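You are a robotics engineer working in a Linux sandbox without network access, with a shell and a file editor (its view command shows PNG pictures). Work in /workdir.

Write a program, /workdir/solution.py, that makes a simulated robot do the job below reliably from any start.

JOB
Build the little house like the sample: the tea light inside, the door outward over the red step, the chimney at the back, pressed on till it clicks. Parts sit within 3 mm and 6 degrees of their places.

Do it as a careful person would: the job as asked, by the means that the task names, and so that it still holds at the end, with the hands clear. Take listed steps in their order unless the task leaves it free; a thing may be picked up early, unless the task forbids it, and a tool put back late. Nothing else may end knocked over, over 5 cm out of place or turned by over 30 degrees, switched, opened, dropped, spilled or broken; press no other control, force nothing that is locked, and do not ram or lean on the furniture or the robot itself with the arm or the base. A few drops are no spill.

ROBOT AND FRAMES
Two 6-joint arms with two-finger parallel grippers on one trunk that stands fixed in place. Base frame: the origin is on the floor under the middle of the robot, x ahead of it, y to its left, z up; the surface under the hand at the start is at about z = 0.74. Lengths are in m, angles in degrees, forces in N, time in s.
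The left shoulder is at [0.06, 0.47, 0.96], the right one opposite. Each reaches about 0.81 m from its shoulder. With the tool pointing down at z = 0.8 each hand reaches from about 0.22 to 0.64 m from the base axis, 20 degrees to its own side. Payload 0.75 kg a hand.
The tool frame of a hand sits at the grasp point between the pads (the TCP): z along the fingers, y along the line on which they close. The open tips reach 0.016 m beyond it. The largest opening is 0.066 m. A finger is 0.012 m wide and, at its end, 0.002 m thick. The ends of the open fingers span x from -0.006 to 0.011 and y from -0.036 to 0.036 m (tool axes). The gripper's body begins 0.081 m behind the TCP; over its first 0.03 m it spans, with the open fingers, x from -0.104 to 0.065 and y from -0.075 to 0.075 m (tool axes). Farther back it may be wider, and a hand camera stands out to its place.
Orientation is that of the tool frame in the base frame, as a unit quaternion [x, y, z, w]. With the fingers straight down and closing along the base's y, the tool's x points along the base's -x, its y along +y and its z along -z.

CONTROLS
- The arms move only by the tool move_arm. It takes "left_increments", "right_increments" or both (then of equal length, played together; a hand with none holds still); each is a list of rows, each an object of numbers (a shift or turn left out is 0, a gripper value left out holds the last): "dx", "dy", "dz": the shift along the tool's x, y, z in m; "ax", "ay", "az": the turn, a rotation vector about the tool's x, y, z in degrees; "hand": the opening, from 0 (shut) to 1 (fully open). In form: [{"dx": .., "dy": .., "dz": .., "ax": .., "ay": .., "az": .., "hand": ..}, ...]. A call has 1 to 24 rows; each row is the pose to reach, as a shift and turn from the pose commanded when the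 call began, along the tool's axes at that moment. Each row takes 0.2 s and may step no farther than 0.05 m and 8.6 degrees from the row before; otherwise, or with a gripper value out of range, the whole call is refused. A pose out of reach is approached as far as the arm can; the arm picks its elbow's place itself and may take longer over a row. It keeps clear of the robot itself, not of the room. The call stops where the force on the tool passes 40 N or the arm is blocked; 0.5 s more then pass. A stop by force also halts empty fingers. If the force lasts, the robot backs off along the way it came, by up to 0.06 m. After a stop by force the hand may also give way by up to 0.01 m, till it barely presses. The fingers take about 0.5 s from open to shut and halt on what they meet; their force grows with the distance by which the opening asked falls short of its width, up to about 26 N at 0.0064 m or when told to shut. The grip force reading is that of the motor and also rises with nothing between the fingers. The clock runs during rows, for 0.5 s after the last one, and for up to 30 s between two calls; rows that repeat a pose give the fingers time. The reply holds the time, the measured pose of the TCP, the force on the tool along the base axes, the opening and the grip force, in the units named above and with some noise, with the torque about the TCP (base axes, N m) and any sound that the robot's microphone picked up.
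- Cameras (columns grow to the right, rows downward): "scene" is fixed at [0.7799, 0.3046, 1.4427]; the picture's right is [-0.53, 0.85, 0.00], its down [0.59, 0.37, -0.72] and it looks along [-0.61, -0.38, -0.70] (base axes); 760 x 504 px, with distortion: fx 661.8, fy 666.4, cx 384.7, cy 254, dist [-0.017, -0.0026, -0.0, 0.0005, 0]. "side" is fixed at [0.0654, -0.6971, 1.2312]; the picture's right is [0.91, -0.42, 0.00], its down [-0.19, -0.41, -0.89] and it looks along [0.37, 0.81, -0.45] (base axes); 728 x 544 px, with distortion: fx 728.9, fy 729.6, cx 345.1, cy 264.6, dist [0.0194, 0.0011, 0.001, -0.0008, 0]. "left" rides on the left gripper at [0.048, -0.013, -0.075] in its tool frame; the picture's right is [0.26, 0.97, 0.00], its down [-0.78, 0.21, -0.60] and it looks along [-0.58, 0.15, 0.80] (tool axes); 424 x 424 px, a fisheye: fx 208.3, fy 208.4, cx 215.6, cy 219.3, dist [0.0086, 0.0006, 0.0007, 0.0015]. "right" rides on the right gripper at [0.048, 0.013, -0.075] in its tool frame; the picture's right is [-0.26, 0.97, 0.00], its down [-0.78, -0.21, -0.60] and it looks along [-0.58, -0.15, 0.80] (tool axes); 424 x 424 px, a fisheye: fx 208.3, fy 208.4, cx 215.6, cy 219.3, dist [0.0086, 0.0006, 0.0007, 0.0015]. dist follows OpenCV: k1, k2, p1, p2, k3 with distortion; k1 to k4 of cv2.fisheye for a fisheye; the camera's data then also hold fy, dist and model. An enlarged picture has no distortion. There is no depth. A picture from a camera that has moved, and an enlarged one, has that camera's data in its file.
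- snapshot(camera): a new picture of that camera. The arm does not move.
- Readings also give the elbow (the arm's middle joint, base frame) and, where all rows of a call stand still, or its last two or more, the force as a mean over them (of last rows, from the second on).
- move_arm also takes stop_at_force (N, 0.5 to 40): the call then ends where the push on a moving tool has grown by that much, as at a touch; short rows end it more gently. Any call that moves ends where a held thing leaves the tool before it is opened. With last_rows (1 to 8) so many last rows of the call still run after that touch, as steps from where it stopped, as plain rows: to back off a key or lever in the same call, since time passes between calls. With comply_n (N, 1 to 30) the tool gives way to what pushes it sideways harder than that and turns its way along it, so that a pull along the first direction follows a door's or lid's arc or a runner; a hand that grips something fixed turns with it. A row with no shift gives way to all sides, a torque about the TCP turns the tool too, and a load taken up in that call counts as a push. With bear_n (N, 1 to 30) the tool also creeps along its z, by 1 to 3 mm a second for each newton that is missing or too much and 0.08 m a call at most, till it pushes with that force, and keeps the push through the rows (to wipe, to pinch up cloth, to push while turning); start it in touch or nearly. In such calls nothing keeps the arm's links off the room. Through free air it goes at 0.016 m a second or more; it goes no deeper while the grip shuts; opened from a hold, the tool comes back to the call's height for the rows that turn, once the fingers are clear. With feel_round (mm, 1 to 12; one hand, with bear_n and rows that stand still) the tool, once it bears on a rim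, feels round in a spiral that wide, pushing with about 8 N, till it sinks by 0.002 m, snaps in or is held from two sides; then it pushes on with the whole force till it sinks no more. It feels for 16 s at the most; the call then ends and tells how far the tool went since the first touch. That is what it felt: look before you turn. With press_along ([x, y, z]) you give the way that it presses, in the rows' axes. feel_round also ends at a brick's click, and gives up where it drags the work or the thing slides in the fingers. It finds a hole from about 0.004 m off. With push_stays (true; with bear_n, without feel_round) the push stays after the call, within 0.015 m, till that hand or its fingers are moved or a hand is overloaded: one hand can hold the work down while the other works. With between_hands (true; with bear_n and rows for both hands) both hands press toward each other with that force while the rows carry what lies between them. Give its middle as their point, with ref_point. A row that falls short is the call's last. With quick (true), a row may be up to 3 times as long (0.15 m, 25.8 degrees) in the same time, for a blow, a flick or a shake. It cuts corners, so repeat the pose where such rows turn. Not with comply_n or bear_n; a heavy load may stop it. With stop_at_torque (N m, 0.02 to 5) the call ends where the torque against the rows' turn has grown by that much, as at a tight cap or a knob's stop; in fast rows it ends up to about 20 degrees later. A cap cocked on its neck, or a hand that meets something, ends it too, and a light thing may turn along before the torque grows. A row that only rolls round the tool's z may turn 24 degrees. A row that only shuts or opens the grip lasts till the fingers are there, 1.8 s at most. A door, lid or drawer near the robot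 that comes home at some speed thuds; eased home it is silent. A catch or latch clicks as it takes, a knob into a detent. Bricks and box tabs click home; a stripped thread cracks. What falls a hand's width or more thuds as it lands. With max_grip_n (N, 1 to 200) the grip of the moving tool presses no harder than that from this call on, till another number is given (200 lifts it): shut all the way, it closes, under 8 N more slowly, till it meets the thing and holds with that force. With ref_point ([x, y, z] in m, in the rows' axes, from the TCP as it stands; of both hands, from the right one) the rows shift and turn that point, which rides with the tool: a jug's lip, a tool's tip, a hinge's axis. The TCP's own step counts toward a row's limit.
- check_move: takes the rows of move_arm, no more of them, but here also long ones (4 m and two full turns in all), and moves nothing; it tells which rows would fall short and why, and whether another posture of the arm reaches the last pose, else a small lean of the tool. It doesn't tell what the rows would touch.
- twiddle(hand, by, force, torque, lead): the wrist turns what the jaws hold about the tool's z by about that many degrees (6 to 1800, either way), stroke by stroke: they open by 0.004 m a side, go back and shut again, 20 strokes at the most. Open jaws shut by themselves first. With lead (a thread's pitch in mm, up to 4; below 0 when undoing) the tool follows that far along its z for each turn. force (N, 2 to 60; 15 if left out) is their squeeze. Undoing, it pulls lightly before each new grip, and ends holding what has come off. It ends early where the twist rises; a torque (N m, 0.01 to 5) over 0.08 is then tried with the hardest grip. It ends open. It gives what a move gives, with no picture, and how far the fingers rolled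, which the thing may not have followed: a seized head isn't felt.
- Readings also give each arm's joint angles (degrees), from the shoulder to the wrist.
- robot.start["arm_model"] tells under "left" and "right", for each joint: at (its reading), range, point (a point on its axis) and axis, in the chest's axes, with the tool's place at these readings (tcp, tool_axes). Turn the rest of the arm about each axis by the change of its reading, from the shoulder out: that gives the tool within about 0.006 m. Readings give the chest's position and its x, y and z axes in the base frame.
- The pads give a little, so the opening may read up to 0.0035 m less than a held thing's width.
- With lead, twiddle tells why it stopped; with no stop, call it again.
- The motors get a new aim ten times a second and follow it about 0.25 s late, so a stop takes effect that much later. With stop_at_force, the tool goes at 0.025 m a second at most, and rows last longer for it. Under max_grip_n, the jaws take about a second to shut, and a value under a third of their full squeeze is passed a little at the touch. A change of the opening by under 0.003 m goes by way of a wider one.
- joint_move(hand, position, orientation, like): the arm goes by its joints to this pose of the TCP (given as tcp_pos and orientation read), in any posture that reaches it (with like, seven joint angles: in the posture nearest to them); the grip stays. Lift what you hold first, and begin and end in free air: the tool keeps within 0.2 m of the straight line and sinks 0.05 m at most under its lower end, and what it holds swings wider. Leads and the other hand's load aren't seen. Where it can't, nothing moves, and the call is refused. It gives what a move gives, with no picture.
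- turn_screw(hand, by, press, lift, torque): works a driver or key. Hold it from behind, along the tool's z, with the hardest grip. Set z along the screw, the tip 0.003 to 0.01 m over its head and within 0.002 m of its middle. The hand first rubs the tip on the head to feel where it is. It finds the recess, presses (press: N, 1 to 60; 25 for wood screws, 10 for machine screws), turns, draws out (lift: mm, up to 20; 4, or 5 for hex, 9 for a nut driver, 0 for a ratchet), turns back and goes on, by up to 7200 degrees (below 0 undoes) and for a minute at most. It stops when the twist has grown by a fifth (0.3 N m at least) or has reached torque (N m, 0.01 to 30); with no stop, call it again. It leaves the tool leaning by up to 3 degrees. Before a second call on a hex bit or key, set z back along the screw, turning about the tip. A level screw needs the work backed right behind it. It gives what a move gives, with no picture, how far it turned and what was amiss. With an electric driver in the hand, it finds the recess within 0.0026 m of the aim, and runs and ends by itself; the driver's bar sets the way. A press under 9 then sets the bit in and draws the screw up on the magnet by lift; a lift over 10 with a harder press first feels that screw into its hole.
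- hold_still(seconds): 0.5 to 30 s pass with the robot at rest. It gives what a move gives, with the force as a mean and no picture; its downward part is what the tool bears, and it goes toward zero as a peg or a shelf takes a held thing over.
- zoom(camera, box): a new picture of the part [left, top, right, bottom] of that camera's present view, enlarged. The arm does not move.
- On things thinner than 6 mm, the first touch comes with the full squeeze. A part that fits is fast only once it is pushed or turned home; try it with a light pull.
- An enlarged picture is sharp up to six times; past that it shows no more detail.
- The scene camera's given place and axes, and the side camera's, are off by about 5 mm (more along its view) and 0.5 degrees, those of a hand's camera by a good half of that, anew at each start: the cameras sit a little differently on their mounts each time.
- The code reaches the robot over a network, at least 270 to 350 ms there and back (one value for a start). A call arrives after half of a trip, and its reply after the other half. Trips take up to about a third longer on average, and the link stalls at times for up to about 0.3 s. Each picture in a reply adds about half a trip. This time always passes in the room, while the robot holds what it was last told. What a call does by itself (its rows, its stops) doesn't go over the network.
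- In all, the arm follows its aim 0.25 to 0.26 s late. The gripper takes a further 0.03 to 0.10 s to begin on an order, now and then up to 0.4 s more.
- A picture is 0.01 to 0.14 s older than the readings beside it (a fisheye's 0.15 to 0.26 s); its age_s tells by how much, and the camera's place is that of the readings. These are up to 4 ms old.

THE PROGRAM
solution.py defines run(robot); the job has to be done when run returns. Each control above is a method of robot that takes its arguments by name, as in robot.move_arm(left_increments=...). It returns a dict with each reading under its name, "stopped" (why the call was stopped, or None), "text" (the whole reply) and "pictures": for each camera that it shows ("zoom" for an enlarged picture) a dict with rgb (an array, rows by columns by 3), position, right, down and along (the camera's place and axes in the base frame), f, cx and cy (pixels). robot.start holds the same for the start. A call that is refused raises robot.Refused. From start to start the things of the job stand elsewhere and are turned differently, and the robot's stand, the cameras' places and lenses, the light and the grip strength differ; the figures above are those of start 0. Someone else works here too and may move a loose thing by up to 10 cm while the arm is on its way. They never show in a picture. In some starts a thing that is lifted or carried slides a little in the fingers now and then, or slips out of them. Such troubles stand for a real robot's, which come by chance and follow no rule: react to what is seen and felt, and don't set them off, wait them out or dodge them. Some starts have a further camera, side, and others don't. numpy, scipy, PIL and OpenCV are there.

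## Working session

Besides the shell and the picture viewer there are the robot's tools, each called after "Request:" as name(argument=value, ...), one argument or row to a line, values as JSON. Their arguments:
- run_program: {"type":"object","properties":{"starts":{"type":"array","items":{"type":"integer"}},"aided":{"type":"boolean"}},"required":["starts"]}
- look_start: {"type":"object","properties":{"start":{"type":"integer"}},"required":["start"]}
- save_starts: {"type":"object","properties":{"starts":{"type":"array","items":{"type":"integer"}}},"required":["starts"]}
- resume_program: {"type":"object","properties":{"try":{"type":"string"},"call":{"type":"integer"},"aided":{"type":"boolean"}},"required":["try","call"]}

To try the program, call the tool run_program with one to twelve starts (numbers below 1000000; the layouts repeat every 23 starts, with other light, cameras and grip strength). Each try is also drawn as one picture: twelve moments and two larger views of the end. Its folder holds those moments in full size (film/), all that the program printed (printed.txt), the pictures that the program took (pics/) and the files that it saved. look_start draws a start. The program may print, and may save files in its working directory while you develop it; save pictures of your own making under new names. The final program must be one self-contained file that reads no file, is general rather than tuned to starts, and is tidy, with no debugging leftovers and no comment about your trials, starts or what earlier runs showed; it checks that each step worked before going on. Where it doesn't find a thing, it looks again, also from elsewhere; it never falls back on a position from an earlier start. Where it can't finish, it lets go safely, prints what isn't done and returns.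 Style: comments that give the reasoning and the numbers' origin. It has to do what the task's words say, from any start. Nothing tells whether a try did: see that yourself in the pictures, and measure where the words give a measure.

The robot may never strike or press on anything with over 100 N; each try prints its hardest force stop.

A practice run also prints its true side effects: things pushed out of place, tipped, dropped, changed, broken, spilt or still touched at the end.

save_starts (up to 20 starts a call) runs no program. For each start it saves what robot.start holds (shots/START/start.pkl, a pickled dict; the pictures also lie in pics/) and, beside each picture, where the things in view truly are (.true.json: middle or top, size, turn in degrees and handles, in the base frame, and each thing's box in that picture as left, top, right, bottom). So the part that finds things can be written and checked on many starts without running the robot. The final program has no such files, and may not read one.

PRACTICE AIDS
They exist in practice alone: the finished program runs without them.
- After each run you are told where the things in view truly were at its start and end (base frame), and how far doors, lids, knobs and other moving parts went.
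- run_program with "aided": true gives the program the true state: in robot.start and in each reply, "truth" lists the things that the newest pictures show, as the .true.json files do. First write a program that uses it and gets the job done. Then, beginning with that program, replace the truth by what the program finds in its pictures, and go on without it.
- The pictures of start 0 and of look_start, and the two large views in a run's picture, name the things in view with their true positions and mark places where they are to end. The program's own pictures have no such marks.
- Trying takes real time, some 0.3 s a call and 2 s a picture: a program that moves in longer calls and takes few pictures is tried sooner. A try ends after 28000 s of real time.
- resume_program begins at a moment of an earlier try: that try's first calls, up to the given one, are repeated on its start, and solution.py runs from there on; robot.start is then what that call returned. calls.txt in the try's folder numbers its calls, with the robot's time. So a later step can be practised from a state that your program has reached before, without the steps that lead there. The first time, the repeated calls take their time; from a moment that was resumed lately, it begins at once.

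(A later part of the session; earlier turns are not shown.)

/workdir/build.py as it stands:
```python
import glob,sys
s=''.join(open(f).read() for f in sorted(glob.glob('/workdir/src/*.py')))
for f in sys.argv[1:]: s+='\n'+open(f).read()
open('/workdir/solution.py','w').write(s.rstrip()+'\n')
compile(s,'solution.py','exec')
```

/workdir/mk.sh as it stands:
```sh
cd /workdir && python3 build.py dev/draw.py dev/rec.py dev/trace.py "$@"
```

```bash
cd /workdir && cat src/40_arm.py src/45_sight.py
```

```text
# ----------------------------------------------------------------------------------------------
# The arms.
# ----------------------------------------------------------------------------------------------

DOWN = turn("y", 180)                           # fingers down, closing along y
UPPER_ARM, UPPER_ARM_BEND = 305.85, 11.227      # link sizes, from the robot's arm model
FOREARM, HAND = 300.0, 199.8
OPENING = 66.0
# Friction holds each joint until its aim leads by about this much (measured by slow sweeps).
FRICTION = np.array([0.24, 0.65, 0.48, 0.13, 0.10, 0.40])
SHAKE = FRICTION * (1.6, -1.5, 1.6, 3, 3, 1.8)
LONGEST_SPAN = 598.0    # from shoulder to wrist, with the elbow still bent by 18 degrees
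MARGIN_SPARE = 7.0      # plans keep this many degrees more off the joints' limits than moves must
# What fixed offsets of the joints leave unexplained of the hand's true pose; it goes with posture.
POSTURE_ERROR = np.array([0.8, 0.8, 0.8, 0.35, 0.35, 0.35])


class Joints(Node):
    """An arm's chain of joints. Here `local` and the error are the offsets of their readings."""

    def __init__(self, world, side):
        super().__init__(world, local=np.zeros(6), spread=(1.0, 1.0, 1.0, 2.2, 2.2, 2.2))
        self.sign = -1 if side == "left" else 1
        self.shoulder = np.array([60.0, -470.0 * self.sign, 960.0])
        self.readings = np.zeros(6)

    def elbow(self, joints):
        """The forearm's frame: at the elbow, with z towards the wrist."""
        return (shift(*self.shoulder) @ turn("z", self.sign * joints[0]) @ turn("y", joints[1] + UPPER_ARM_BEND)
                @ shift(z=UPPER_ARM) @ turn("y", joints[2] - UPPER_ARM_BEND))

    def forward(self, joints):
        return (self.elbow(joints) @ shift(z=FOREARM) @ turn("z", self.sign * joints[3]) @ turn("y", joints[4])
                @ turn("z", self.sign * joints[5]) @ shift(z=HAND))

    def inverse(self, pose):
        """Joint angles (elbow up) for a pose or an array of poses; a straight arm if too far."""
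        wrist = pose[..., :3, 3] - HAND * pose[..., :3, 2] - self.shoulder
        x, y, z = np.moveaxis(wrist, -1, 0)
        span = np.clip(norm(wrist, axis=-1), 50, UPPER_ARM + FOREARM - 0.01)
        waist = np.arctan2(y, x)
        upper = np.arctan2(np.hypot(x, y), z) - np.arccos(
            (UPPER_ARM ** 2 + span ** 2 - FOREARM ** 2) / (2 * UPPER_ARM * span))
        bend = np.arccos((span ** 2 - UPPER_ARM ** 2 - FOREARM ** 2) / (2 * UPPER_ARM * FOREARM))
        cw, sw, cf, sf = np.cos(waist), np.sin(waist), np.cos(upper + bend), np.sin(upper + bend)
        forearm = np.array([[cw * cf, sw * cf, -sf], [-sw, cw, 0 * cw], [cw * sf, sw * sf, cf]])
        m = np.moveaxis(forearm, (0, 1), (-2, -1)) @ pose[..., :3, :3]
        angles = np.stack([self.sign * waist, upper, bend, self.sign * np.arctan2(m[..., 1, 2], m[..., 0, 2]),
                           np.arccos(np.clip(m[..., 2, 2], -1, 1)),
                           self.sign * np.arctan2(m[..., 2, 1], -m[..., 2, 0])], -1)
        return np.degrees(angles) + (0, -UPPER_ARM_BEND, UPPER_ARM_BEND, 0, 0, 0)

    def jacobian(self, joints):
        """The tool's motion in its own frame for one degree of each joint."""
        back = inv(self.forward(joints))
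        return np.transpose([to_six(back @ self.forward(joints + 0.01 * e)) for e in np.eye(6)]) / 0.01

    @property
    def pose(self):
        return self.forward(self.readings + self.local)

    def own_rates(self):
        return self.jacobian(self.readings + self.local)

    def nudge(self, error):
        self.local = self.local + error


class Trouble(Exception):
    """A step did not work out as planned."""


class Arm(Node):
    """One arm. Poses are true poses of the tool; joint angles are as the motors read them."""

    def __init__(self, robot, world, side):
        self.robot, self.side, self.joints = robot, side, Joints(world, side)
        super().__init__(world, self.joints, spread=POSTURE_ERROR)
        self.fingers = [Body(world, "finger", shape, self) for shape in FINGERS]
        self.palm, self.forearm = Body(world, "hand", PALM, self), Body(world, "forearm", LIMB, self)
        self.parts = [*self.fingers, self.palm, self.forearm]
        self.held = None
        self.read(robot.start)
        self.goal = self.joints.readings
        self.aim = self.joints.forward(self.goal - self.sag(self.goal))
        self.lead = np.zeros(6)     # how far the aims run ahead of the goal
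        self.trim = np.zeros(6)     # how far the joints come to rest beyond aim and sag
        mount = inv(self.pose) @ View(robot.start["pictures"][side]).stated_pose
        self.eye = Node(world, self, mount, (2.2, 2.2, 4.0, 0.3, 0.3, 0.3))

    def forward(self, joints):
        return self.joints.forward(joints + self.joints.local) @ self.local

    def inverse(self, pose):
        return self.joints.inverse(pose @ inv(self.local)) - self.joints.local

    def margin(self, pose):
        """Degrees left to the nearest joint limit, straight elbow or straight wrist."""
        joints = self.inverse(pose)
        low, high = (-60, -60, 36, -165, 15, -168), (110, 75, 150, 165, 120, 168)
        return np.minimum(joints - low, high - joints).min(-1)

    @staticmethod
    def sag(joints):
        """How far gravity bends shoulder and elbow beyond their aims (fitted to readings)."""
        upper, fore = np.sin(np.radians([joints[1] + UPPER_ARM_BEND, joints[1] + joints[2]]))
        return np.array([0, 0.75 * upper + 0.1 * fore, 0.6 * fore, 0, 0, 0])

    def read(self, reply):
        """Takes the joint angles, sharpened by the TCP's position, which is read more finely."""
        joints = np.delete(reply[self.side + "_joint angles"], 2)
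        pose = self.joints.forward(joints)
        rates = self.joints.jacobian(joints)[:3]
        missing = apply(inv(pose), np.array(reply[self.side + "_tcp_pos"]) * 1000)
        joints = joints + rates.T @ np.linalg.solve(rates @ rates.T + 6 * np.eye(3), missing)
        keep = np.exp(-norm(joints - self.joints.readings) / 60)
        self.local = from_six(keep * to_six(self.local))
        self.loosen(POSTURE_ERROR * np.sqrt(1 - keep ** 2), keep=keep)
        self.joints.readings = joints
        self.width = reply[self.side + "_grip_width"] * 1000
        self.force = np.array(reply.get(self.side + "_mean force", reply[self.side + "_wrist_force"]))
        for finger, side in zip(self.fingers, (-1, 1)):
            finger.local = shift(y=side * self.width / 2)
        self.forearm.local = inv(pose) @ self.joints.elbow(joints)

    def send(self, aims, width=None, **options):
        """Plays joint aims, one a row. Rows count from the last aim, so that is kept track of."""
        for first in range(0, len(aims), 24):
            poses = [self.joints.forward(q - self.trim - self.sag(q)) for q in aims[first:first + 24]]
            steps = [to_six(inv(self.aim) @ pose) / (1e3, 1e3, 1e3, 1, 1, 1) for pose in poses]
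            rows = [dict(zip(("dx", "dy", "dz", "ax", "ay", "az"), step.tolist())) for step in steps]
            if width is not None:
                rows[0]["hand"] = float(np.clip(width / OPENING, 0, 1))
            reply = self.robot.move_arm(**{self.side + "_increments": rows}, **options)
            self.read(reply)
            self.aim = poses[-1]
            if reply["stopped"]:
                self.goal, self.trim, self.lead = self.joints.readings, np.zeros(6), np.zeros(6)
                self.aim = self.joints.forward(self.goal - self.sag(self.goal))
                raise Trouble(f"the {self.side} arm stopped: {reply['stopped']}")

    def follow(self, goals, width=None, **options):
        """Goes through joint goals, each joint's aim leading by its friction in the way it turns."""
        aims = []
        for goal in goals:
            self.lead = np.clip(self.lead + 6 * (goal - self.goal), -FRICTION, FRICTION)
            self.goal = goal
            aims.append(goal + self.lead)
        self.send(aims, width, **options)

    def within_reach(self, pose):
        """The pose, drawn towards the shoulder if the elbow would have to be too straight."""
        out = apply(pose, (0, 0, -HAND)) - self.joints.shoulder
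        return shift(*-unit(out) * max(norm(out) - LONGEST_SPAN, 0)) @ pose

    def line(self, start, end, step):
        """Joint goals along a straight line, at most `step` mm and 6 degrees apart."""
        six = to_six(inv(start) @ end)
        count = int(max(norm(six[:3]) / step, norm(six[3:]) / 6)) + 1
        return [self.inverse(self.within_reach(between(start, end, (i + 1) / count))) for i in range(count)]

    def swing(self, start, end, step):
        """Joint goals from one set of angles to another, at most `step` mm and 7 degrees apart."""
        poses = [self.forward(q) for q in np.linspace(start, end, 9)]
        sixes = np.array([to_six(inv(a) @ b) for a, b in zip(poses, poses[1:])])
        count = int(8 * max(norm(sixes[:, :3], axis=1).max() / step, norm(sixes[:, 3:], axis=1).max() / 7)) + 1
        return list(np.linspace(start, end, count + 1)[1:])

    def move(self, pose, step=15.0):
        goals = self.line(self.forward(self.goal), pose, step)
        self.follow(goals + goals[-1:])

    def glide(self, pose, step=1.5):
        """A slow move with shaking aims. The shake hardly moves the joints, but it frees them from
        friction, and as it fades they come to rest close to their goals."""
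        if self.margin(pose) < -MARGIN_SPARE:
            raise Trouble(f"the {self.side} arm does not reach there")
        goals = self.line(self.forward(self.goal), pose, step)
        sizes = [1.0] * len(goals) + [*np.linspace(1, 0.45, 9), 0.0]
        self.goal, self.lead = goals[-1], np.zeros(6)
        self.send([goal + SHAKE * (-1) ** i * size for i, (goal, size) in enumerate(zip(goals + goals[-1:] * 10, sizes))])

    def steer(self, pose, tolerance=0.7, point=TIP, tries=4):
        """Comes to rest in free air with a point of the tool's frame on its goal."""
        if norm((pose - self.forward(self.goal))[:3, 3]) > 8:
            self.move(pose, 8.0)
        for gain in (0.7, 0.5, 0.4, 0.4, 0.4, 0.4)[:tries]:
            self.glide(pose, 4.0)
            self.trim = self.trim + gain * (self.joints.readings - self.goal)
            if norm((apply(self.pose, point) - apply(pose, point)) * (1, 1, 0.4)) < tolerance:
                return

    def grip(self, width):
        self.send([self.goal + self.lead] * 2, width)

    def relax(self):
        """Takes the aims back to where the joints are, so that nothing springs on letting go."""
        self.glide(self.pose, 5.0)


# ----------------------------------------------------------------------------------------------
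# Looking and searching.
# ----------------------------------------------------------------------------------------------

SEEN = 0.45     # wrong poses seldom get more than a third of their edge points borne out
SHOT_ERROR = (0.25, 0.25, 0.5, 0.05, 0.05, 0.1)     # allows for lenses and shapes not being exact
GUESSED = np.array([6.0, 6.0, 0.0, 0.0, 0.0, 8.0])
TILE = 110.0    # half the side of the squares in which the table is searched
TILES = grid((310, 530), (-440, -220, 0, 220))
CELL = 5.0
CELL_X, CELL_Y = np.arange(150, 720, CELL), np.arange(-500, 400, CELL)


class Sight:
    """All cameras, and the ways to use them."""

    def __init__(self, robot, world, arms):
        self.robot, self.world = robot, world
        views = {name: View(picture) for name, picture in robot.start["pictures"].items()}
        self.lenses, self.mounts = views, {arm.side: arm.eye for arm in arms}
        self.fixed = [name for name in ("scene", "side") if name in views]
        for name in self.fixed:
            self.mounts[name] = Node(world, None, views[name].stated_pose, (4, 4, 8, 0.45, 0.45, 0.45))
        self.shot = Node(world)
        self.votes = np.zeros((2, len(CELL_X), len(CELL_Y)), int)   # for bare table, and against

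    def picture(self, camera, points=None):
        """A new picture; enlarged on these points, if any (None if they are out of view)."""
        lens, mount = self.lenses[camera], self.mounts[camera]
        if points is None:
            view = View(self.robot.snapshot(camera=camera)["pictures"][camera], self.shot)
        else:
            # The rim of a fisheye would take up most of the enlarged picture.
            rim = 0.1 * lens.size if lens.lens == "fisheye" else np.zeros(2)
            pixels = lens.pixels(apply(inv(mount.pose), points))
            low, high = np.maximum(pixels.min(0) - 14, rim), np.minimum(pixels.max(0) + 14, lens.size - rim)
            if (high - low).min() < 24:
                return None
            box = [int(x) for x in (*low, *high)]
            view = View(self.robot.zoom(camera=camera, box=box)["pictures"]["zoom"], self.shot)
        view.mount, view.pose = mount, mount.pose
        return view

    def match(self, view, *groups):
        """Fits each group of bodies in turn, keeping the good fits. Returns the bodies seen."""
        seen = []
        self.shot.put(view.mount.pose, SHOT_ERROR, view.mount)
        for bodies in groups:
            state, view.pose = self.world.state(), self.shot.pose
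            fit = Fit(view, bodies)
            if fit.share() > SEEN:
                seen += [body for body in bodies if fit.share(body) > SEEN]
            else:
                self.world.restore(state)
        view.pose = self.shot.pose
        return seen

    def look(self, camera, *groups, focus=None):
        if focus is None:
            focus = np.vstack([apply(body.pose, body.shape.corners) for bodies in groups for body in bodies])
        view = self.picture(camera, focus)
        return self.match(view, *groups) if view else []

    def try_poses(self, view, body, poses, spread, parent=None):
        """Leaves the body at the pose that fits best, and tells whether that one is convincing."""
        before, outcomes = self.world.state(), []
        for pose in poses:
            self.world.restore(before)
            self.shot.put(view.mount.pose, SHOT_ERROR, view.mount)
            body.put(pose, spread, parent)
            view.pose = self.shot.pose
            fit = Fit(view, [body])
            score = fit.share() * min(fit.share(material=body.shape.mark) / 0.35, 1)
            outcomes.append((score, self.world.state()))
        score, state = max(outcomes, key=lambda outcome: outcome[0])
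        self.world.restore(state)
        return score

    def search(self, camera, bodies, tiles=TILES):
        """Looks for these bodies on the table with one camera; those found become known."""
        box = grid((-TILE - 50, TILE + 50), (-TILE - 50, TILE + 50), (0, 80))
        views = [(self.picture(camera, box + (*tile, TABLE_Z)), tile) for tile in tiles]
        for body in bodies:
            found = []
            for view, tile in views:
                if view:
                    view.pose = view.mount.pose
                    found += guesses(view, body.shape, body.rests, tile, TILE, self.world.bodies())
            for _ in range(3):
                found = sorted((guess for guess in found if guess[0] > 0.3), key=lambda guess: -guess[0])
                if body.known or not found:
                    break
                near = [norm((pose - found[0][1])[:3, 3]) < body.shape.radius for _, pose in found]
                self.confirm(camera, body, [pose for (_, pose), here in zip(found, near) if here][:4])
                found = [guess for guess, here in zip(found, near) if not here]

    def confirm(self, camera, body, poses):
        """Tries guessed poses, and the best one turned half round, in a close view."""
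        before = self.world.state()
        view = self.picture(camera, apply(poses[0], body.shape.corners))
        if view:
            self.try_poses(view, body, poses, GUESSED)
            pose = body.pose
            self.world.restore(before)
            body.known = self.try_poses(view, body, [pose, pose @ turn("z", 180)], GUESSED / 2) > 0.55
        if not body.known:
            self.world.restore(before)

    def map_table(self, view):
        """Notes which cells of the table this view shows bare and which it shows covered."""
        cells, eye = grid(CELL_X, CELL_Y, [TABLE_Z]), view.pose[:3, 3]
        hidden = np.isfinite(cast(eye, unit(cells - eye), self.world.bodies())[0])
        pixels = view.project(cells).reshape(len(CELL_X), len(CELL_Y), 2)
        shown = view.shows(pixels) & ~binary_dilation(hidden.reshape(pixels.shape[:2]), iterations=2)
        colours = sample(view.rgb, pixels) / view.white
        bare = (colours.min(-1) > 0.55) & (colours.min(-1) > 0.78 * colours.max(-1))   # stains and shade pass
        self.votes += [shown & bare, shown & ~bare]
```

```bash
cd /workdir && cat src/50_plan.py src/60_job.py
```

```text
# ----------------------------------------------------------------------------------------------
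# Planning: grasps, ways through the air, and a place for the base.
# ----------------------------------------------------------------------------------------------

Grasp = namedtuple("Grasp", "pose cost width opening")      # the pose is the tool's, in the thing's frame
LIFT = 20.0     # a grasp must stay within reach this far up, so that parts go in and out straight


def grasps(tips, headings, width, opening, best_lean):
    """Pinches with the fingertips at these points. The hand may lean over to its camera's side:
    that adds reach, and the camera then sees a held part from its end."""
    return [Grasp(turn("z", heading) @ shift(*tip) @ turn("y", -lean) @ DOWN @ shift(*-TIP),
                  ((lean - best_lean) / 30) ** 2 + 0.15 * i, width, opening)
            for i, tip in enumerate(tips) for heading in headings for lean in range(0, 36, 5)]


ROUND = range(0, 360, 30)
# The fingers flare, so between the gables in the holder they take only a side wall's top.
SIDE_GRASPS = grasps([(0, 0, 45), (-7, 0, 47), (-13, 0, 49)], (0, 180), 6, 14, 15)
GABLE_GRASPS = grasps([(0, 0, 74)], (0, 180), 6, 20, 15)
ROOF_GRASPS = grasps([(0, 0, RIDGE_TOP - 10)], (90, 270), 13, 28, 5)
LIGHT_GRASPS = grasps([(0, 0, 11.5)], ROUND, 37, 52, 0)
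CHIMNEY_GRASPS = grasps([(0, 0, 17)], ROUND, 19, 34, -10)
# The base is pinched through two opposite slots, with a fingertip in the middle of each.
BASE_GRASPS = (grasps([(0, 0, PLATE_TOP - 4.5)], (0, 180), 57.4, 61, 0)
               + grasps([(0, 0, PLATE_TOP - 4.5)], (90, 270), 63.4, OPENING, -5))


class Thing(Body):
    """A body on the table. A part of the house also has seats: equally good poses on its home,
    which it reaches by going `depth` mm straight down."""

    def __init__(self, world, name, shape, grasp_list=(), home=None, seat=None, turns=(0,), depth=0.0):
        super().__init__(world, name, shape)
        self.grasps, self.home, self.depth, self.done = grasp_list, home, depth, False
        self.seats = [seat @ turn("z", angle) for angle in turns] if home else []
        self.rests = [turn("z", angle) for angle in ((0,) if turns is ROUND else range(0, 360, 20))]

    def seats_on_base(self):
        return [self.home.seats[0] @ seat for seat in self.seats] if self.home.home else self.seats


def clearance(movers, obstacles, table=True):
    """The least gap between two lists of placed shapes and down to the table; 40 mm if wider."""
    gap = 40.0
    for shape, pose in movers:
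        if table:
            gap = min(gap, apply(pose, shape.corners)[:, 2].min() - TABLE_Z)
        for other, other_pose in obstacles:
            if norm(apply(pose, shape.middle) - apply(other_pose, other.middle)) < shape.radius + other.radius + gap:
                relative = inv(other_pose) @ pose
                gap = min(gap, other.distances(apply(relative, shape.feelers)).min(),
                          shape.distances(apply(inv(relative), other.feelers)).min())
    return gap


def hand_at(pose, opening):
    return [Placed(PALM, pose), *(Placed(f, pose @ shift(y=s * opening / 2)) for f, s in zip(FINGERS, (-1, 1)))]


def obstacles_of(world, *but):
    return [Placed(b.shape, b.pose) for b in world.bodies() if isinstance(b, Thing) and b not in but]


def plan_transfer(arms, thing, targets):
    """The best (arm, grasp, index of the target) to take a thing to one of these poses, or None."""
    tools, options = np.array([grasp.pose for grasp in thing.grasps]), []
    for arm in arms:
        for index, target in enumerate(targets):
            poses = np.array([shift(z=z) @ pose @ tools for pose in (thing.pose, target) for z in (0, LIFT)])
            margins, spins = arm.margin(poses).min(0), np.abs(arm.inverse(poses)[..., 5]).mean(0)
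            options += [(grasp.cost + max(10 - margin, 0) / 20 + spin / 400, arm, grasp, index)
                        for grasp, margin, spin in zip(thing.grasps, margins, spins) if margin > 0]
    best, least, obstacles = None, np.inf, obstacles_of(thing.world, thing)
    for cost, arm, grasp, index in sorted(options, key=lambda option: option[0])[:80]:
        if cost < least:
            gaps = np.array([clearance(hand_at(pose @ grasp.pose, grasp.opening), obstacles)
                             for pose in (thing.pose, targets[index])])
            cost += 0.2 * np.maximum(6 - gaps, 0).sum()
            if gaps.min() > 0.3 and cost < least:
                best, least = (arm, grasp, index), cost
    return best


def plan_way(arm, goal, obstacles, opening):
    """Joint goals that go straight up, over and straight down: the lowest such way that is clear."""
    start = arm.forward(arm.goal)
    step = 22.0 if arm.held else 32.0

    def gap(pose):
        load = [Placed(arm.held.shape, pose @ arm.held.local)] if arm.held else []
        return clearance(hand_at(pose, opening) + load, obstacles)

    for height in np.arange(min(start[2, 3], goal[2, 3]), TABLE_Z + 380, 20):
        first, last = (shift(z=max(height - pose[2, 3], 0)) @ pose for pose in (start, goal))
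        up, down = arm.line(start, first, 15.0), arm.line(last, goal, 15.0)
        over = arm.swing(up[-1], arm.inverse(arm.within_reach(last)), step)
        if all(gap(arm.forward(joints)) > 20 for joints in [up[-1], *over]):
            return up + over + over[-1:] + down + down[-1:]
    raise Trouble(f"the {arm.side} arm has no clear way")


def footprint_gap(sites, body):
    """The gap, seen from above, between a body and the base at each site (x, y, yaw)."""
    corners = apply(body.pose, body.shape.corners)[:, :2]
    hull = corners[ConvexHull(corners).vertices] @ (1, 1j)
    rim = np.concatenate([np.linspace(a, b, int(abs(b - a) / 12) + 1, endpoint=False)
                          for a, b in zip(hull, np.roll(hull, 1))])
    local = (rim - (sites[:, :1] + 1j * sites[:, 1:2])) * np.exp(-1j * np.radians(sites[:, 2:]))
    half = BASE.corners.max(0)
    return np.maximum(np.abs(local.real) - half[0], np.abs(local.imag) - half[1]).min(1)


def site_of(body):
    return np.array([*body.pose[:2, 3], yaw_of(body.pose)])


def in_the_way(start, sites, body):
    """Whether the base would come too near a body when it slides from `start` to each site."""
    least = min(12.0, footprint_gap(start[None], body)[0] - 1)
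    return np.any([footprint_gap(start + share * (sites - start), body) < least
                   for share in np.linspace(0.1, 1, 10)], axis=0)


def reach_cost(arms, part, base_poses):
    """For each pose of the base, the cost of the best grasp that reaches the part and its seat."""
    wrists = np.array([apply(grasp.pose, (0, 0, -HAND)) for grasp in part.grasps])
    costs, best = np.array([grasp.cost for grasp in part.grasps]), np.full(len(base_poses), np.inf)

    def spans(arm, poses):
        shoulder = (inv(poses) @ (*arm.joints.shoulder - LIFT * UP, 1))[..., None, :3]
        return norm(wrists - shoulder, axis=-1)

    for arm in arms:
        picks = spans(arm, part.pose) < LONGEST_SPAN - 9
        for seat in part.seats_on_base():
            # The base won't come to lie exactly where it is meant to, so keep more in hand there.
            places = spans(arm, base_poses @ seat) < LONGEST_SPAN - 18
            best = np.minimum(best, np.where(picks & places, costs, np.inf).min(1))
    return best


def plan_site(arms, base, parts, fixed, covered):
    """Where to slide the base so that some arm can bring each part; None if there is no such place.

    Short slides and upright grasps are preferred, and ways along which no part has to be cleared.
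    `covered(points)` tells where the table is not bare.
    """
    start = site_of(base)
    moves = grid(range(-260, 121, 10), range(-200, 261, 10), range(-150, 151, 10))
    sites, costs = start + moves, norm(moves[:, :2], axis=1) / 150 + np.abs(moves[:, 2]) / 70

    def add(extra):
        keep = np.isfinite(costs + extra)
        return sites[keep], (costs + extra)[keep]

    underside = grid(np.linspace(-65, 65, 7), np.linspace(-52, 52, 6), [0], [1])
    sites, costs = add(np.where(covered(on_table(*sites.T)[:, :2, 3]), np.inf, 0))
    for part in sorted(parts, key=lambda part: len(part.grasps) * len(part.seats)):
        sites, costs = add(reach_cost(arms, part, on_table(*sites.T)))
    for body in fixed:
        sites, costs = add(np.where(in_the_way(start, sites, body), np.inf, 0))
    for part in parts:
        if part.parent is None:
            sites, costs = add(in_the_way(start, sites, part) * (1 + part.shape.radius / 25))
    for share in (0.5, 1):
        poses = on_table(*(start + share * (sites - start)).T)
        sites, costs = add(25 * covered((underside @ poses.transpose(0, 2, 1))[..., :2]).mean(1))

    state = base.world.state()
    try:
        for site in sites[np.argsort(costs)[:150]]:
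            base.local = on_table(*site)
            gone = [part for part in parts if part.parent is None and in_the_way(start, site[None], part)[0]]
            if all_in_reach(arms, base, parts, gone):
                return site
        return None
    finally:
        base.world.restore(state)


def all_in_reach(arms, base, parts, gone=()):
    """Whether each part can be brought to the base as it stands, once the `gone` ones are cleared."""
    for part in gone:
        part.known = False
    result = all(plan_transfer(arms, part, [base.pose @ seat for seat in part.seats_on_base()]) for part in parts)
    for part in gone:
        part.known = True
    return result


def plan_slide(arms, base, site, obstacles):
    """The (arm, grasp, poses of the base) that get farthest along the way to a site."""
    start = site_of(base)
    count = int(max(norm((site - start)[:2]) / 8, abs(site[2] - start[2]) / 4)) + 2
    way, options = on_table(*np.linspace(start, site, count).T), []
    for arm in arms:
        for grasp in base.grasps:
            margins = arm.margin(shift(z=LIFT) @ way @ grasp.pose)
            length = 0
            while (length < count and margins[length] > 0
                   and clearance(hand_at(way[length] @ grasp.pose, grasp.opening), obstacles) > 6):
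                length += 1
            if length > 1:
                cost = grasp.cost + max(10 - margins[:length].min(), 0) / 20 - 8 * length / count
                options.append((cost + abs(arm.inverse(way[0] @ grasp.pose)[5]) / 400, arm, grasp, way[:length]))
    if not options:
        raise Trouble("no arm can take hold of the base")
    return min(options, key=lambda option: option[0])[1:]


# ----------------------------------------------------------------------------------------------
# The job.
# ----------------------------------------------------------------------------------------------

# How far off a thing may be (shifts and turns in its own frame; for a held one, at the fingertips).
IN_SLOT = np.array([0.3, 0.25, 0.1, 1.5, 0.2, 0.6])
NUDGED = np.array([1.5, 1.5, 0.0, 0.0, 0.0, 1.0])
LET_GO = np.array([1.0, 1.0, 1.5, 2.5, 2.5, 2.0])
PINCHED = np.array([1.5, 0.3, 1.5, 1.5, 2.5, 1.5])


class Builder:
    def __init__(self, robot):
        self.world = world = World()
        self.arms = [Arm(robot, world, side) for side in ("left", "right")]
        self.sight = Sight(robot, world, self.arms)
        self.sample = Thing(world, "sample", HOUSE)
        self.holder = Thing(world, "holder", FULL_HOLDER)
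        self.base = base = Thing(world, "base", BASE, BASE_GRASPS)
        self.light = Thing(world, "tea light", TEA_LIGHT, LIGHT_GRASPS, base, LIGHT_SEAT, ROUND, TAB)
        self.sides = [Thing(world, "side wall", SIDE_WALL, SIDE_GRASPS, base, seat, (0, 180), TAB)
                      for seat in SIDE_SEATS]
        self.door = Thing(world, "door gable", DOOR_GABLE, GABLE_GRASPS, base, DOOR_SEAT, (0,), TAB)
        self.window = Thing(world, "window gable", WINDOW_GABLE, GABLE_GRASPS, base, WINDOW_SEAT, (0, 180), TAB)
        self.roof = Thing(world, "roof", ROOF, ROOF_GRASPS, base, ROOF_SEAT)
        self.chimney = Thing(world, "chimney", CHIMNEY, CHIMNEY_GRASPS, self.roof, CHIMNEY_SEAT, ROUND, PEG)
        # The side walls go before the gables: between two gables they would have only 0.5 mm to spare.
        self.parts = [self.light, *self.sides, self.door, self.window, self.roof, self.chimney]

    def things(self):
        return [body for body in self.world.bodies() if isinstance(body, Thing)]

    def family(self, thing):
        """The thing with all that it stands on and all that stands on that."""
        def root(body):
            return root(body.parent) if isinstance(body.parent, Thing) else body
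        return [body for body in self.things() if root(body) is root(thing)]

    # Getting about

    def travel(self, arm, goal, opening=None):
        """Takes an arm to a pose, after the other one has made room."""
        for other in self.arms:
            if other is not arm:
                self.park(other)
        self.go(arm, goal, opening)

    def go(self, arm, goal, opening=None):
        obstacles = obstacles_of(self.world, arm.held)
        arm.follow(plan_way(arm, goal, obstacles, max(arm.width, opening or 0)))
        if opening is not None and abs(opening - arm.width) > 0.5:
            arm.grip(opening)

    def park(self, arm):
        pose = shift(290, 0.9 * arm.joints.shoulder[1], 1060) @ DOWN
        if norm((arm.pose - pose)[:3, 3]) > 50:
            self.go(arm, pose)

    def look_from(self, arm, target, offset):
        """Brings a hand's camera to an offset from a point on the table and takes a wide picture."""
        heading = bearing(np.r_[target, 0] + offset - arm.joints.shoulder)
        pose = on_table(*target) @ shift(*offset) @ turn("z", heading) @ turn("y", 10) @ DOWN
        self.travel(arm, pose @ shift(*-arm.eye.local[:3, 3]))
        return self.look_round(arm)

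    def look_round(self, arm):
        """A wide picture of all that stands on the table, which corrects the arm's offsets."""
        view = self.sight.picture(arm.side)
        if self.sight.match(view, [thing for thing in self.things() if thing is not arm.held]):
            self.sight.map_table(view)
        return view

    # Finding things

    def survey(self):
        for arm in self.arms:
            self.park(arm)
        self.find(self.sample, self.base, self.holder, self.roof, self.light, self.chimney)
        for camera in self.sight.fixed:
            self.sight.map_table(self.sight.picture(camera))
        self.holder.shape = HOLDER
        for wall, slot in zip([*self.sides, self.door, self.window], SIDE_SLOTS + GABLE_SLOTS):
            wall.put(self.holder.pose @ slot, IN_SLOT, self.holder)
            wall.known = True
        for arm, thing in zip(self.arms, (self.holder, self.base)):
            self.look_from(arm, thing.middle[:2], (-90, -60, 270))
            for opening in (OPENING, 30):
                arm.grip(opening)
                self.sight.look(arm.side, arm.fingers, focus=apply(arm.pose, grid((-15, 20), (-55, 55), (-10, 16))))
            self.look_round(arm)
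            self.sight.look(arm.side, self.family(thing))

    def find(self, *things):
        for camera in self.sight.fixed:
            missing = [thing for thing in things if not thing.known]
            if missing:
                self.sight.search(camera, missing)
        missing = [thing.name for thing in things if not thing.known]
        if missing:
            raise Trouble(f"not found: {', '.join(missing)}")

    def covered(self, points):
        """Whether something other than the job's things is on the table at these points, or no table."""
        corners = np.vstack([apply(thing.pose, thing.shape.corners)[:, :2] for thing in self.things()])
        sides = ConvexHull(corners).equations
        amid = (grid(CELL_X, CELL_Y, [1]) @ sides.T).max(1).reshape(len(CELL_X), -1) < 15
        bare, not_bare = self.sight.votes
        free = (bare > 0) | ((not_bare == 0) & amid)
        i, j = (np.clip(((points[..., k] - cells[0]) / CELL).round().astype(int), 0, len(cells) - 1)
                for k, cells in enumerate((CELL_X, CELL_Y)))
        return ~free[i, j]

    # Taking and putting

    def take(self, arm, thing, grasp):
        """Closes the fingers on a thing, looking at it on the way down."""
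        def over(height):
            return shift(z=height) @ thing.pose @ grasp.pose

        self.travel(arm, over(60), grasp.opening)
        self.look_round(arm)
        for height in (LIFT, 12):
            if thing not in self.sight.look(arm.side, self.family(thing)):
                raise Trouble(f"the {thing.name} is not where it was")
            arm.steer(over(height), 1.0)
        arm.glide(over(0))
        arm.grip(0)
        for body in self.family(thing):
            if body.parent is None:
                body.loosen(NUDGED)
        if not -3.5 < arm.width - grasp.width < 1.5:
            raise Trouble(f"the fingers missed the {thing.name}")

    def pick(self, arm, part, grasp):
        self.take(arm, part, grasp)
        part.put(arm.pose @ inv(grasp.pose), PINCHED, arm, arm.pose @ shift(*TIP))
        arm.held = part
        arm.glide(shift(z=LIFT) @ arm.forward(arm.goal), 2.5)

    def watch(self, arm, home, target):
        """Measures the held part and the place where it is to go, in the same pictures."""
        part = arm.held
        groups = [self.family(home), [part]] if home else [[part]]
        focus = np.vstack([apply(part.pose, part.shape.corners), apply(target, grid((-45, 45), (-35, 35), [0]))])
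        part.loosen(PINCHED / 2, arm.pose @ shift(*TIP))
        seen = [body for camera in (arm.side, *self.sight.fixed) for body in self.sight.look(camera, *groups, focus=focus)]
        for body in (part, home):
            if body and body not in seen:
                raise Trouble(f"the {body.name} is not where it was")

    def put(self, arm, home, seat, depth):
        """Lowers the held part on to a seat on its home, going `depth` mm into it."""
        part = arm.held

        def target():
            return home.pose @ seat if home else seat

        def over(height):
            return shift(z=height) @ target() @ inv(part.local)

        def height():
            return (part.pose - target())[2, 3]

        # A gable comes down outside the side walls and then moves in against them.
        outward = unit((target() - home.pose)[:3, 3] * (1, 1, 0)) * 12 if part in (self.door, self.window) else 0 * UP
        self.travel(arm, shift(*outward) @ over(depth + 16))
        self.look_round(arm)
        self.watch(arm, home, target())
        for _ in range(8):
            foot = apply(part.local, (0, 0, part.shape.corners[:, 2].min()))
            arm.steer(over(depth + 4), 1.0, foot)
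            self.watch(arm, home, target())
            arm.steer(over(depth + 3), 0.6, foot)
            if depth:
                arm.glide(over(depth - 4.5), 0.7)
                if height() > depth - 2:
                    continue
            arm.glide(over(-2), 1.0)
            if height() < (6 if part is self.chimney else 1.5):
                return
        raise Trouble(f"the {part.name} does not go in")

    def release(self, arm, home, opening):
        part = arm.held
        arm.relax()
        part.put(part.pose, LET_GO, home)
        arm.held = None
        arm.grip(opening)
        arm.glide(shift(z=LIFT) @ arm.forward(arm.goal), 2.5)
        arm.move(shift(z=25) @ arm.forward(arm.goal))
        if home:
            self.base.loosen(NUDGED)
        return part in [body for camera in (arm.side, *self.sight.fixed) for body in self.sight.look(camera, self.family(part))]

    def press(self, arm):
        start = arm.forward(arm.goal)
        for depth in range(3, 19, 3):
            arm.glide(shift(z=-depth) @ start)

    def mount(self, part):
        plan = plan_transfer(self.arms, part, [part.home.pose @ seat for seat in part.seats])
        if plan is None:
            raise Trouble(f"no arm can bring the {part.name} to its place")
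        arm, grasp, index = plan
        self.pick(arm, part, grasp)
        self.put(arm, part.home, part.seats[index], part.depth)
        if part is self.chimney:
            self.press(arm)
        self.release(arm, part.home, grasp.opening)
        part.done = True

    # Moving the base

    def set_aside(self, part, site):
        """Puts a loose part on a bare spot that the base won't pass on its way to a site."""
        start, here = site_of(self.base), part.pose
        way = [Placed(BASE, pose) for pose in on_table(*np.linspace(start, site, 6).T)]
        rim = np.array(circle(0, 0, part.shape.radius + 12) + circle(0, 0, part.shape.radius / 2))
        moves = grid(range(-200, 201, 15), range(-200, 201, 15), [0])
        for move in moves[np.argsort(norm(moves, axis=1))]:
            spot = shift(*move) @ here
            if (self.covered(spot[:2, 3] + rim).any()
                    or clearance([Placed(part.shape, shift(z=0) @ spot)], way + obstacles_of(self.world, part), False) < 30):
                continue
            spots = [spot @ turn("z", angle) for angle in ROUND]
            plan = plan_transfer(self.arms, part, spots)
            if plan:
                arm, grasp, index = plan
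                self.pick(arm, part, grasp)
                self.put(arm, None, spots[index], 0.0)
                self.release(arm, None, grasp.opening)
                return
        raise Trouble(f"there is no room to set the {part.name} aside")

    def slide_base(self, site):
        base = self.base
        arm, grasp, way = plan_slide(self.arms, base, site, obstacles_of(self.world, *self.family(base)))
        self.take(arm, base, grasp)
        arm.follow([arm.inverse(pose @ grasp.pose) for pose in [*way, way[-1]]])
        arm.glide(way[-1] @ grasp.pose)
        arm.relax()
        reached = arm.pose @ inv(grasp.pose)
        base.put(on_table(*reached[:2, 3], yaw_of(reached)), 3 * NUDGED)
        arm.grip(grasp.opening)
        arm.glide(shift(z=LIFT) @ arm.forward(arm.goal), 2.5)
        arm.move(shift(z=45) @ arm.forward(arm.goal))
        if base not in self.sight.look(arm.side, self.family(base)):
            raise Trouble("the base is not where it was slid to")

    def bring_base_within_reach(self):
        """The holder is mostly out of the right arm's reach, and the base out of the left arm's."""
        for _ in range(6):
            parts = [part for part in self.parts if not part.done]
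            if all_in_reach(self.arms, self.base, parts):
                return
            site = plan_site(self.arms, self.base, parts, [self.holder, self.sample], self.covered)
            if site is None:
                break
            blocking = [part for part in parts
                        if part.parent is None and in_the_way(site_of(self.base), site[None], part)[0]]
            if blocking:
                self.set_aside(blocking[0], site)
            else:
                self.slide_base(site)
        raise Trouble("the base cannot be brought within reach")

    def build(self):
        self.survey()
        if all_in_reach(self.arms, self.base, [self.light]):
            self.mount(self.light)
        self.bring_base_within_reach()
        for part in self.parts:
            if not part.done:
                self.mount(part)
        for arm in self.arms:
            self.park(arm)


def run(robot):
    Builder(robot).build()
```

```bash
cd /workdir && cat dev/dv.py dev/draw.py dev/rec.py dev/trace.py dev/b4.py dev/mont.py; cat dev/o1.txt dev/o2.txt
```

```text
import glob,pickle,time,sys,json
for _f in sorted(glob.glob('/workdir/src/*.py')): exec(compile(open(_f).read(),_f,'exec'))
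exec(open('/workdir/dev/draw.py').read())
def sheet(ims,cols=3,W=640,out='/workdir/dev/m.png'):
    ims=[cv2.resize(i,(W,int(i.shape[0]*W/i.shape[1])),interpolation=cv2.INTER_AREA) for i in ims];H=max(i.shape[0] for i in ims)
    m=np.zeros((H*((len(ims)+cols-1)//cols),W*cols,3),'u1')
    for k,i in enumerate(ims): m[k//cols*H:k//cols*H+i.shape[0],k%cols*W:k%cols*W+W]=i
    cv2.imwrite(out,m[...,::-1])
def start(n): return pickle.load(open(f'/workdir/shots/{n}/start.pkl','rb'))
def layout(n):
    d={}
    for f in sorted(glob.glob(f'/workdir/shots/{n}/pics/*.true.json')):
        for t in json.load(open(f))['things']: d[(t['name'],tuple(t.get('centre',t.get('top',[0]))))]=t
    return list(d.values())
def tcp(o,side):
    T=shift(*np.array(o[side+'_tcp_pos'])*1000);T[:3,:3]=Rotation.from_quat(o[side+'_orientation']).as_matrix();return T
np.set_printoptions(linewidth=200,suppress=True,precision=2)
def draw(view,fits=(),k=1.5,text=''):
    im=cv2.resize(view.rgb.astype('u1'),None,fx=k,fy=k,interpolation=cv2.INTER_CUBIC)
    for fit in fits:
        for i,p in enumerate(fit.outline.pixels):
            c=(0,255,0) if fit.found[i]>.5 else (255,0,255)
            x,y=((p+.5)*k-.5).round().astype(int)
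            im[max(y,0):y+1+(k>=1.5),max(x,0):x+1+(k>=1.5)]=c
    for j,t in enumerate(text.split('\n')):
        cv2.putText(im,t,(3,16+18*j),0,.55,(0,0,0),3);cv2.putText(im,t,(3,16+18*j),0,.55,(255,255,0),1)
    return im
SH={'house base':BASE,'battery tea light':TEA_LIGHT,'door gable':DOOR_GABLE,'window gable':WINDOW_GABLE,'side wall':SIDE_WALL,'house roof':ROOF,'chimney':CHIMNEY,'parts holder':HOLDER,'finished house':BASE}
def true_pose(t): return shift(*np.array(t['centre'][:2])*1000,t['foot_top_z'][0]*1000+(8 if t['name'].split()[-1] in('wall','gable') else 0))@turn('z',t['yaw'])
import pickle as _pk, time as _tm, traceback as _tb
class Rec:
    """Records every call."""
    def __init__(s,r): s._r=r;s.start=r.start;s.Refused=r.Refused;s.log=[('start',{},r.start)];s.last=r.start
    def __getattr__(s,n):
        def f(**k):
            o=getattr(s._r,n)(**k);s.log.append((n,k,o));s.last=o
            extra={a:b for a,b in o.items() if not a.startswith(('left','right','chest','text','pictures','truth','time_s','taken')) and 'times;' not in a and b is not None}
            if extra: (_p if '_p' in globals() else print)('!!',n,extra)
            return o
        return f
    def note(s,**k): s.log[-1][1].update({'_'+a:b for a,b in k.items()})
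    def save(s): _pk.dump(s.log,open('log.pkl','wb'))
# development wrapper: logs what the program does into trace.txt and overlays into o/
import os as _os
_run=run;_T={'depth':0,'fits':[],'out':None}
def _p(*a):
    r=_T['robot'];print('%4d %4.0f'%(len(r.log)-1,_T.get('t',0)),'  '*_T['depth'],*a,file=_T['out'],flush=True)
def _nm(x): return getattr(x,'name',None) or getattr(x,'side',None) or ('G(lean %.0f hd %.0f tip %s)'%(180-tilt_of(x.pose),wrap(yaw_of(x.pose)+180),apply(x.pose,TIP).round()) if isinstance(x,Grasp) else x.round(1) if isinstance(x,np.ndarray) and x.ndim==1 else '')
def _step(cls,n):
    f=getattr(cls,n)
    def g(s,*a,**k):
        _T['b']=s;_p(n.upper(),*[_nm(x) for x in a]);_T['depth']+=1
        try: r=f(s,*a,**k)
        except Trouble as e: _p('TROUBLE',e);raise
        finally: _T['depth']-=1
        if n=='mount': p=a[0];_p('=>',p.name,min((to_six(inv(p.home.pose@q)@p.pose) for q in p.seats),key=norm))
        if n in('survey','mount'): _p('cal',*[(x.side[0],x.joints.local) for x in s.arms])
        if n=='slide_base': _p('=>',site_of(s.base))
        return r
    setattr(cls,n,g)
for _n in 'survey find take put press release mount set_aside slide_base bring_base_within_reach recover hand_over tell_gables check right_up'.split():
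    if hasattr(Builder,_n): _step(Builder,_n)
def _wrap(cls,n,after):
    f=getattr(cls,n)
    def g(s,*a,**k):
        r=f(s,*a,**k);after(s,r,*a,**k);return r
    setattr(cls,n,g)
def _glide(s,r,pose,*a,**k):
    pt=s.held.local[:3,3] if s.held else TIP
    _p('glide',apply(s.pose,pt)-apply(pose,pt),'F',s.force,'w %.1f'%s.width,'z %.1f'%(apply(pose,pt)[2]-740))
_wrap(Arm,'glide',_glide)
_wrap(Arm,'read',lambda s,r,reply:_T.update(t=reply['time_s']))
_fi=Fit.__init__
def _fit(s,view,bodies,*a,**k):
    b=bodies[0];r0=inv(view.pose)@b.pose;_fi(s,view,bodies,*a,**k);s.moved=to_six(inv(r0)@inv(view.pose)@b.pose);_T['fits'].append(s)
Fit.__init__=_fit
def _cam(s,view): return [k for k,m in s.mounts.items() if m is view.mount][0]
def _save(view,fits,t):
    _os.makedirs('o',exist_ok=True);cv2.imwrite('o%03d.jpg'%view.call,draw(view,fits,1.5,'%d '%view.call+t)[...,::-1],[1,92])
def _match(s,r,view,*groups,**k):
    fits=_T['fits'];_T['fits']=[]
    t=['%s%s %.2f/%d %s'%(f.play.bodies[0].name,'+'*(len(f.play.bodies)>1),f.share(),len(f.found),f.moved.round(1)) for f in fits]
    miss=[b.name for g in groups for b in g if b not in r]
    _p('see',_cam(s,view)+('*' if view.lens=='fisheye' else ''),' | '.join(t),'MISS '+','.join(miss) if miss else '');_save(view,fits,'\n'.join(x.split('[')[0] for x in t))
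_wrap(Sight,'match',_match)
def _try(s,r,view,body,*a,**k):
    fits=_T['fits'];_T['fits']=[];_p('try',_cam(s,view),body.name,'%.2f'%r,to_six(body.pose).round());_save(view,[max(fits,key=lambda f:f.share())],body.name)
_wrap(Sight,'try_poses',_try)
_wrap(Sight,'picture',lambda s,r,*a,**k:r and setattr(r,'call',len(_T['robot'].log)-1))
def run(robot):
    _T['robot']=robot=Rec(robot);_T['out']=open('trace.txt','w')
    try: _run(robot)
    except Exception: _p(_tb.format_exc());print(_tb.format_exc()[-300:])
    finally: robot.save()
exec(open('/workdir/dev/dv.py').read())
def scene(n):
    class R: start=start(n)
    B=Builder(R);L=layout(n);sw=iter(B.sides)
    m={'house base':B.base,'battery tea light':B.light,'door gable':B.door,'window gable':B.window,'house roof':B.roof,'chimney':B.chimney,'finished house':B.sample}
    H=[t for t in L if t['name']=='parts holder' and t['centre'][1]>-.3][0];B.holder.shape=HOLDER;B.holder.put(true_pose(H),EXACT);B.holder.known=True
    for t in L:
        if t['name'] in m: m[t['name']].put(true_pose(t),EXACT);m[t['name']].known=True
    for w,s in zip([*B.sides,B.door,B.window],SIDE_SLOTS+GABLE_SLOTS): w.put(B.holder.pose@s,EXACT,B.holder);w.known=True
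    card=[t for t in L if t['name']=='sample card'][0];c=np.array(card['centre'])*1000
    X,Y=np.meshgrid(CELL_X,CELL_Y,indexing='ij');bad=(X<c[0]-100)|((abs(X-c[0])<20)&(abs(Y-c[1])<42))
    B.sight.votes=np.array([~bad,bad]).astype(int);return B
lean=lambda g:'%.0f'%(180-tilt_of(g.pose))
if __name__=='__main__':
  for n in map(int,sys.argv[1:]):
    B=scene(n);t0=time.time();o=[]
    def mount(p):
        a,g,i=plan_transfer(B.arms,p,[p.home.pose@s for s in p.seats]);gap=clearance(hand_at(p.pose@g.pose,g.opening),obstacles_of(B.world,p))
        o.append(p.name[:3]+':'+a.side[0]+lean(g)+('(%.0f,%.1f)'%(abs(apply(g.pose,TIP)[0]),gap) if p in B.sides else ''));p.put(p.home.pose@p.seats[i],EXACT,p.home);p.done=True
    def slide(site):
        a,g,way=plan_slide(B.arms,B.base,site,obstacles_of(B.world,*B.family(B.base)));s0=site_of(B.base);B.base.put(way[-1],EXACT);o.append('slide:%s%s%s%s'%(a.side[0],lean(g),(site-s0).round().astype(int),'' if norm(way[-1]-on_table(*site))<.01 else 'PART'))
    def put(arm,home,seat,d): o.append('aside:'+arm.held.name+str((seat-arm.held.pose)[:2,3]));arm.held.put(seat,EXACT)
    B.mount=mount;B.slide_base=slide;B.survey=lambda:0;B.park=lambda a:0;B.pick=lambda a,p,g:setattr(a,'held',p);B.put=put;B.release=lambda a,*k:setattr(a,'held',None)
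    try: B.build()
    except Exception as e: o.append(repr(e))
    print(n,'%.0fs'%(time.time()-t0),*o,flush=True)
import sys
from PIL import Image, ImageDraw
def mont(files,out,cols=3,W=640):
    ims=[Image.open(f).convert('RGB') for f in files]
    H=max(int(i.size[1]*W/i.size[0]) for i in ims)
    rows=(len(ims)+cols-1)//cols
    m=Image.new('RGB',(W*cols,H*rows))
    for k,(i,f) in enumerate(zip(ims,files)):
        j=i.resize((W,int(i.size[1]*W/i.size[0])),Image.LANCZOS)
        ImageDraw.Draw(j).text((3,3),'/'.join(f.split('/')[-3:]),fill=(255,0,255))
        m.paste(j,((k%cols)*W,(k//cols)*H))
    m.save(out)
if __name__=='__main__':
    mont(sys.argv[3:],'/workdir/dev/m.png',int(sys.argv[1]),int(sys.argv[2]))
0 3s tea:r15 slide:r10[-30 100 -10] sid:l25(7,6.3) sid:l25(7,6.3) doo:l25 win:l15 roo:r20 TypeError('cannot unpack non-iterable NoneType object')
1 7s tea:r0 aside:chimney[-20. -80.] slide:r0[-160   50   40] sid:l25(7,6.3) sid:l25(7,6.3) doo:l15 win:l15 roo:r5 chi:r0
2 26s tea:r15 aside:roof[-35. -35.] aside:chimney[-80. -80.] slide:r15[-200   90  -50] sid:l25(7,6.3) sid:l25(7,6.3) doo:l20 win:l15 roo:r5 chi:r10
3 4s tea:l20 slide:r15[-50  40 -20] sid:l25(7,6.3) sid:l25(7,6.3) doo:l25 win:l15 roo:r20 chi:l5
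4 4s tea:r0 slide:r0[-50 150   0] sid:r25(7,6.3) sid:l25(7,6.3) doo:r15 win:l25 roo:r5 chi:r5
5 2s tea:r10 slide:r10[-80  40 -10] sid:l25(7,6.3) sid:l25(7,6.3) doo:l20 win:l15 roo:r10 chi:l0
6 1s tea:r0 sid:r25(7,6.3) sid:r25(7,6.3) doo:r10 win:r35 roo:r5 chi:r0
7 2s tea:r15 slide:r20[-100   10    0] sid:l25(7,6.3) sid:l25(7,6.3) doo:l15 win:l15 roo:r5 chi:l15
8 1s tea:r10 sid:l25(7,6.3) sid:l20(13,7.6) doo:l15 win:l35 roo:r20 chi:r10
9 1s tea:r15 slide:r20[-170   80    0] sid:l25(7,6.3) sid:l25(7,6.3) doo:l10 win:l20 roo:r10 chi:r5
10 2s tea:r15 slide:r15[-200   60  -30] sid:l25(7,6.3) sid:l25(7,6.3) doo:l25 win:l15 roo:r5 chi:r5
11 3s tea:r0 slide:r0[-80  80  20] sid:r25(7,6.3) sid:l25(7,6.3) doo:l35 win:l20 roo:r5 TypeError('cannot unpack non-iterable NoneType object')
12 2s tea:r5 slide:r5[-90   0   0] sid:l25(7,6.3) sid:l25(7,6.3) doo:l15 win:l15 roo:r5 chi:r5
13 2s tea:r15 slide:r15[-70  20 -30] sid:l35(0,5.9) sid:l15(7,5.1) doo:l15 win:l30 roo:r15 chi:r15
14 3s tea:l10 slide:l10[-60 -10   0] sid:l25(7,6.3) sid:l25(7,6.3) doo:l15 win:l15 roo:r10 chi:r5
15 3s tea:r0 slide:r0[-30  10   0] sid:r25(7,6.3) sid:l25(7,6.3) doo:l15 win:l20 roo:r5 chi:r5
16 1s tea:r5 sid:r30(7,7.6) sid:l25(7,6.3) doo:l15 win:l25 roo:r15 chi:r20
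17 3s tea:r10 aside:chimney[-80.  -5.] slide:r10[-160  100  -70] sid:r35(0,5.9) sid:l25(7,6.3) doo:l20 win:l15 roo:r5 chi:r10
18 1s tea:r0 sid:r15(7,5.1) sid:r25(7,6.3) doo:r15 win:r35 roo:r5 chi:r0
19 3s tea:r5 slide:r5[-100   80  -10] sid:l25(7,6.3) sid:l25(7,6.3) doo:l15 win:l15 roo:r10 chi:l10
20 1s tea:r15 slide:r20[-210   30    0] sid:r25(7,6.3) sid:l25(7,6.3) doo:l20 win:l35 roo:r5 chi:r0
21 1s tea:r0 sid:r25(7,6.3) sid:r25(7,6.3) doo:r15 win:r30 roo:r5 chi:r0
22 2s tea:r0 slide:r0[-70  10 -10] sid:r25(7,6.3) sid:l25(7,6.3) doo:r30 win:l25 roo:r5 chi:r0
```

View /workdir/start0/pics/000_scene.png

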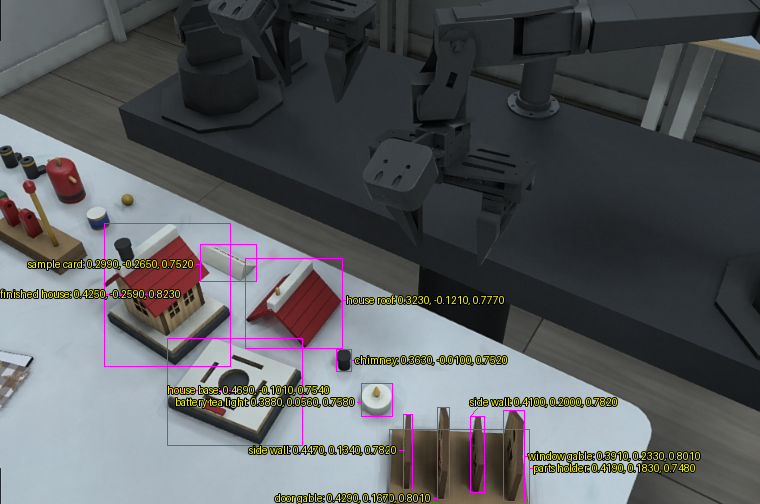

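```bash
cd /workdir && sh mk.sh && wc solution.py
```

```text
 1522  8911 76673 solution.py
```

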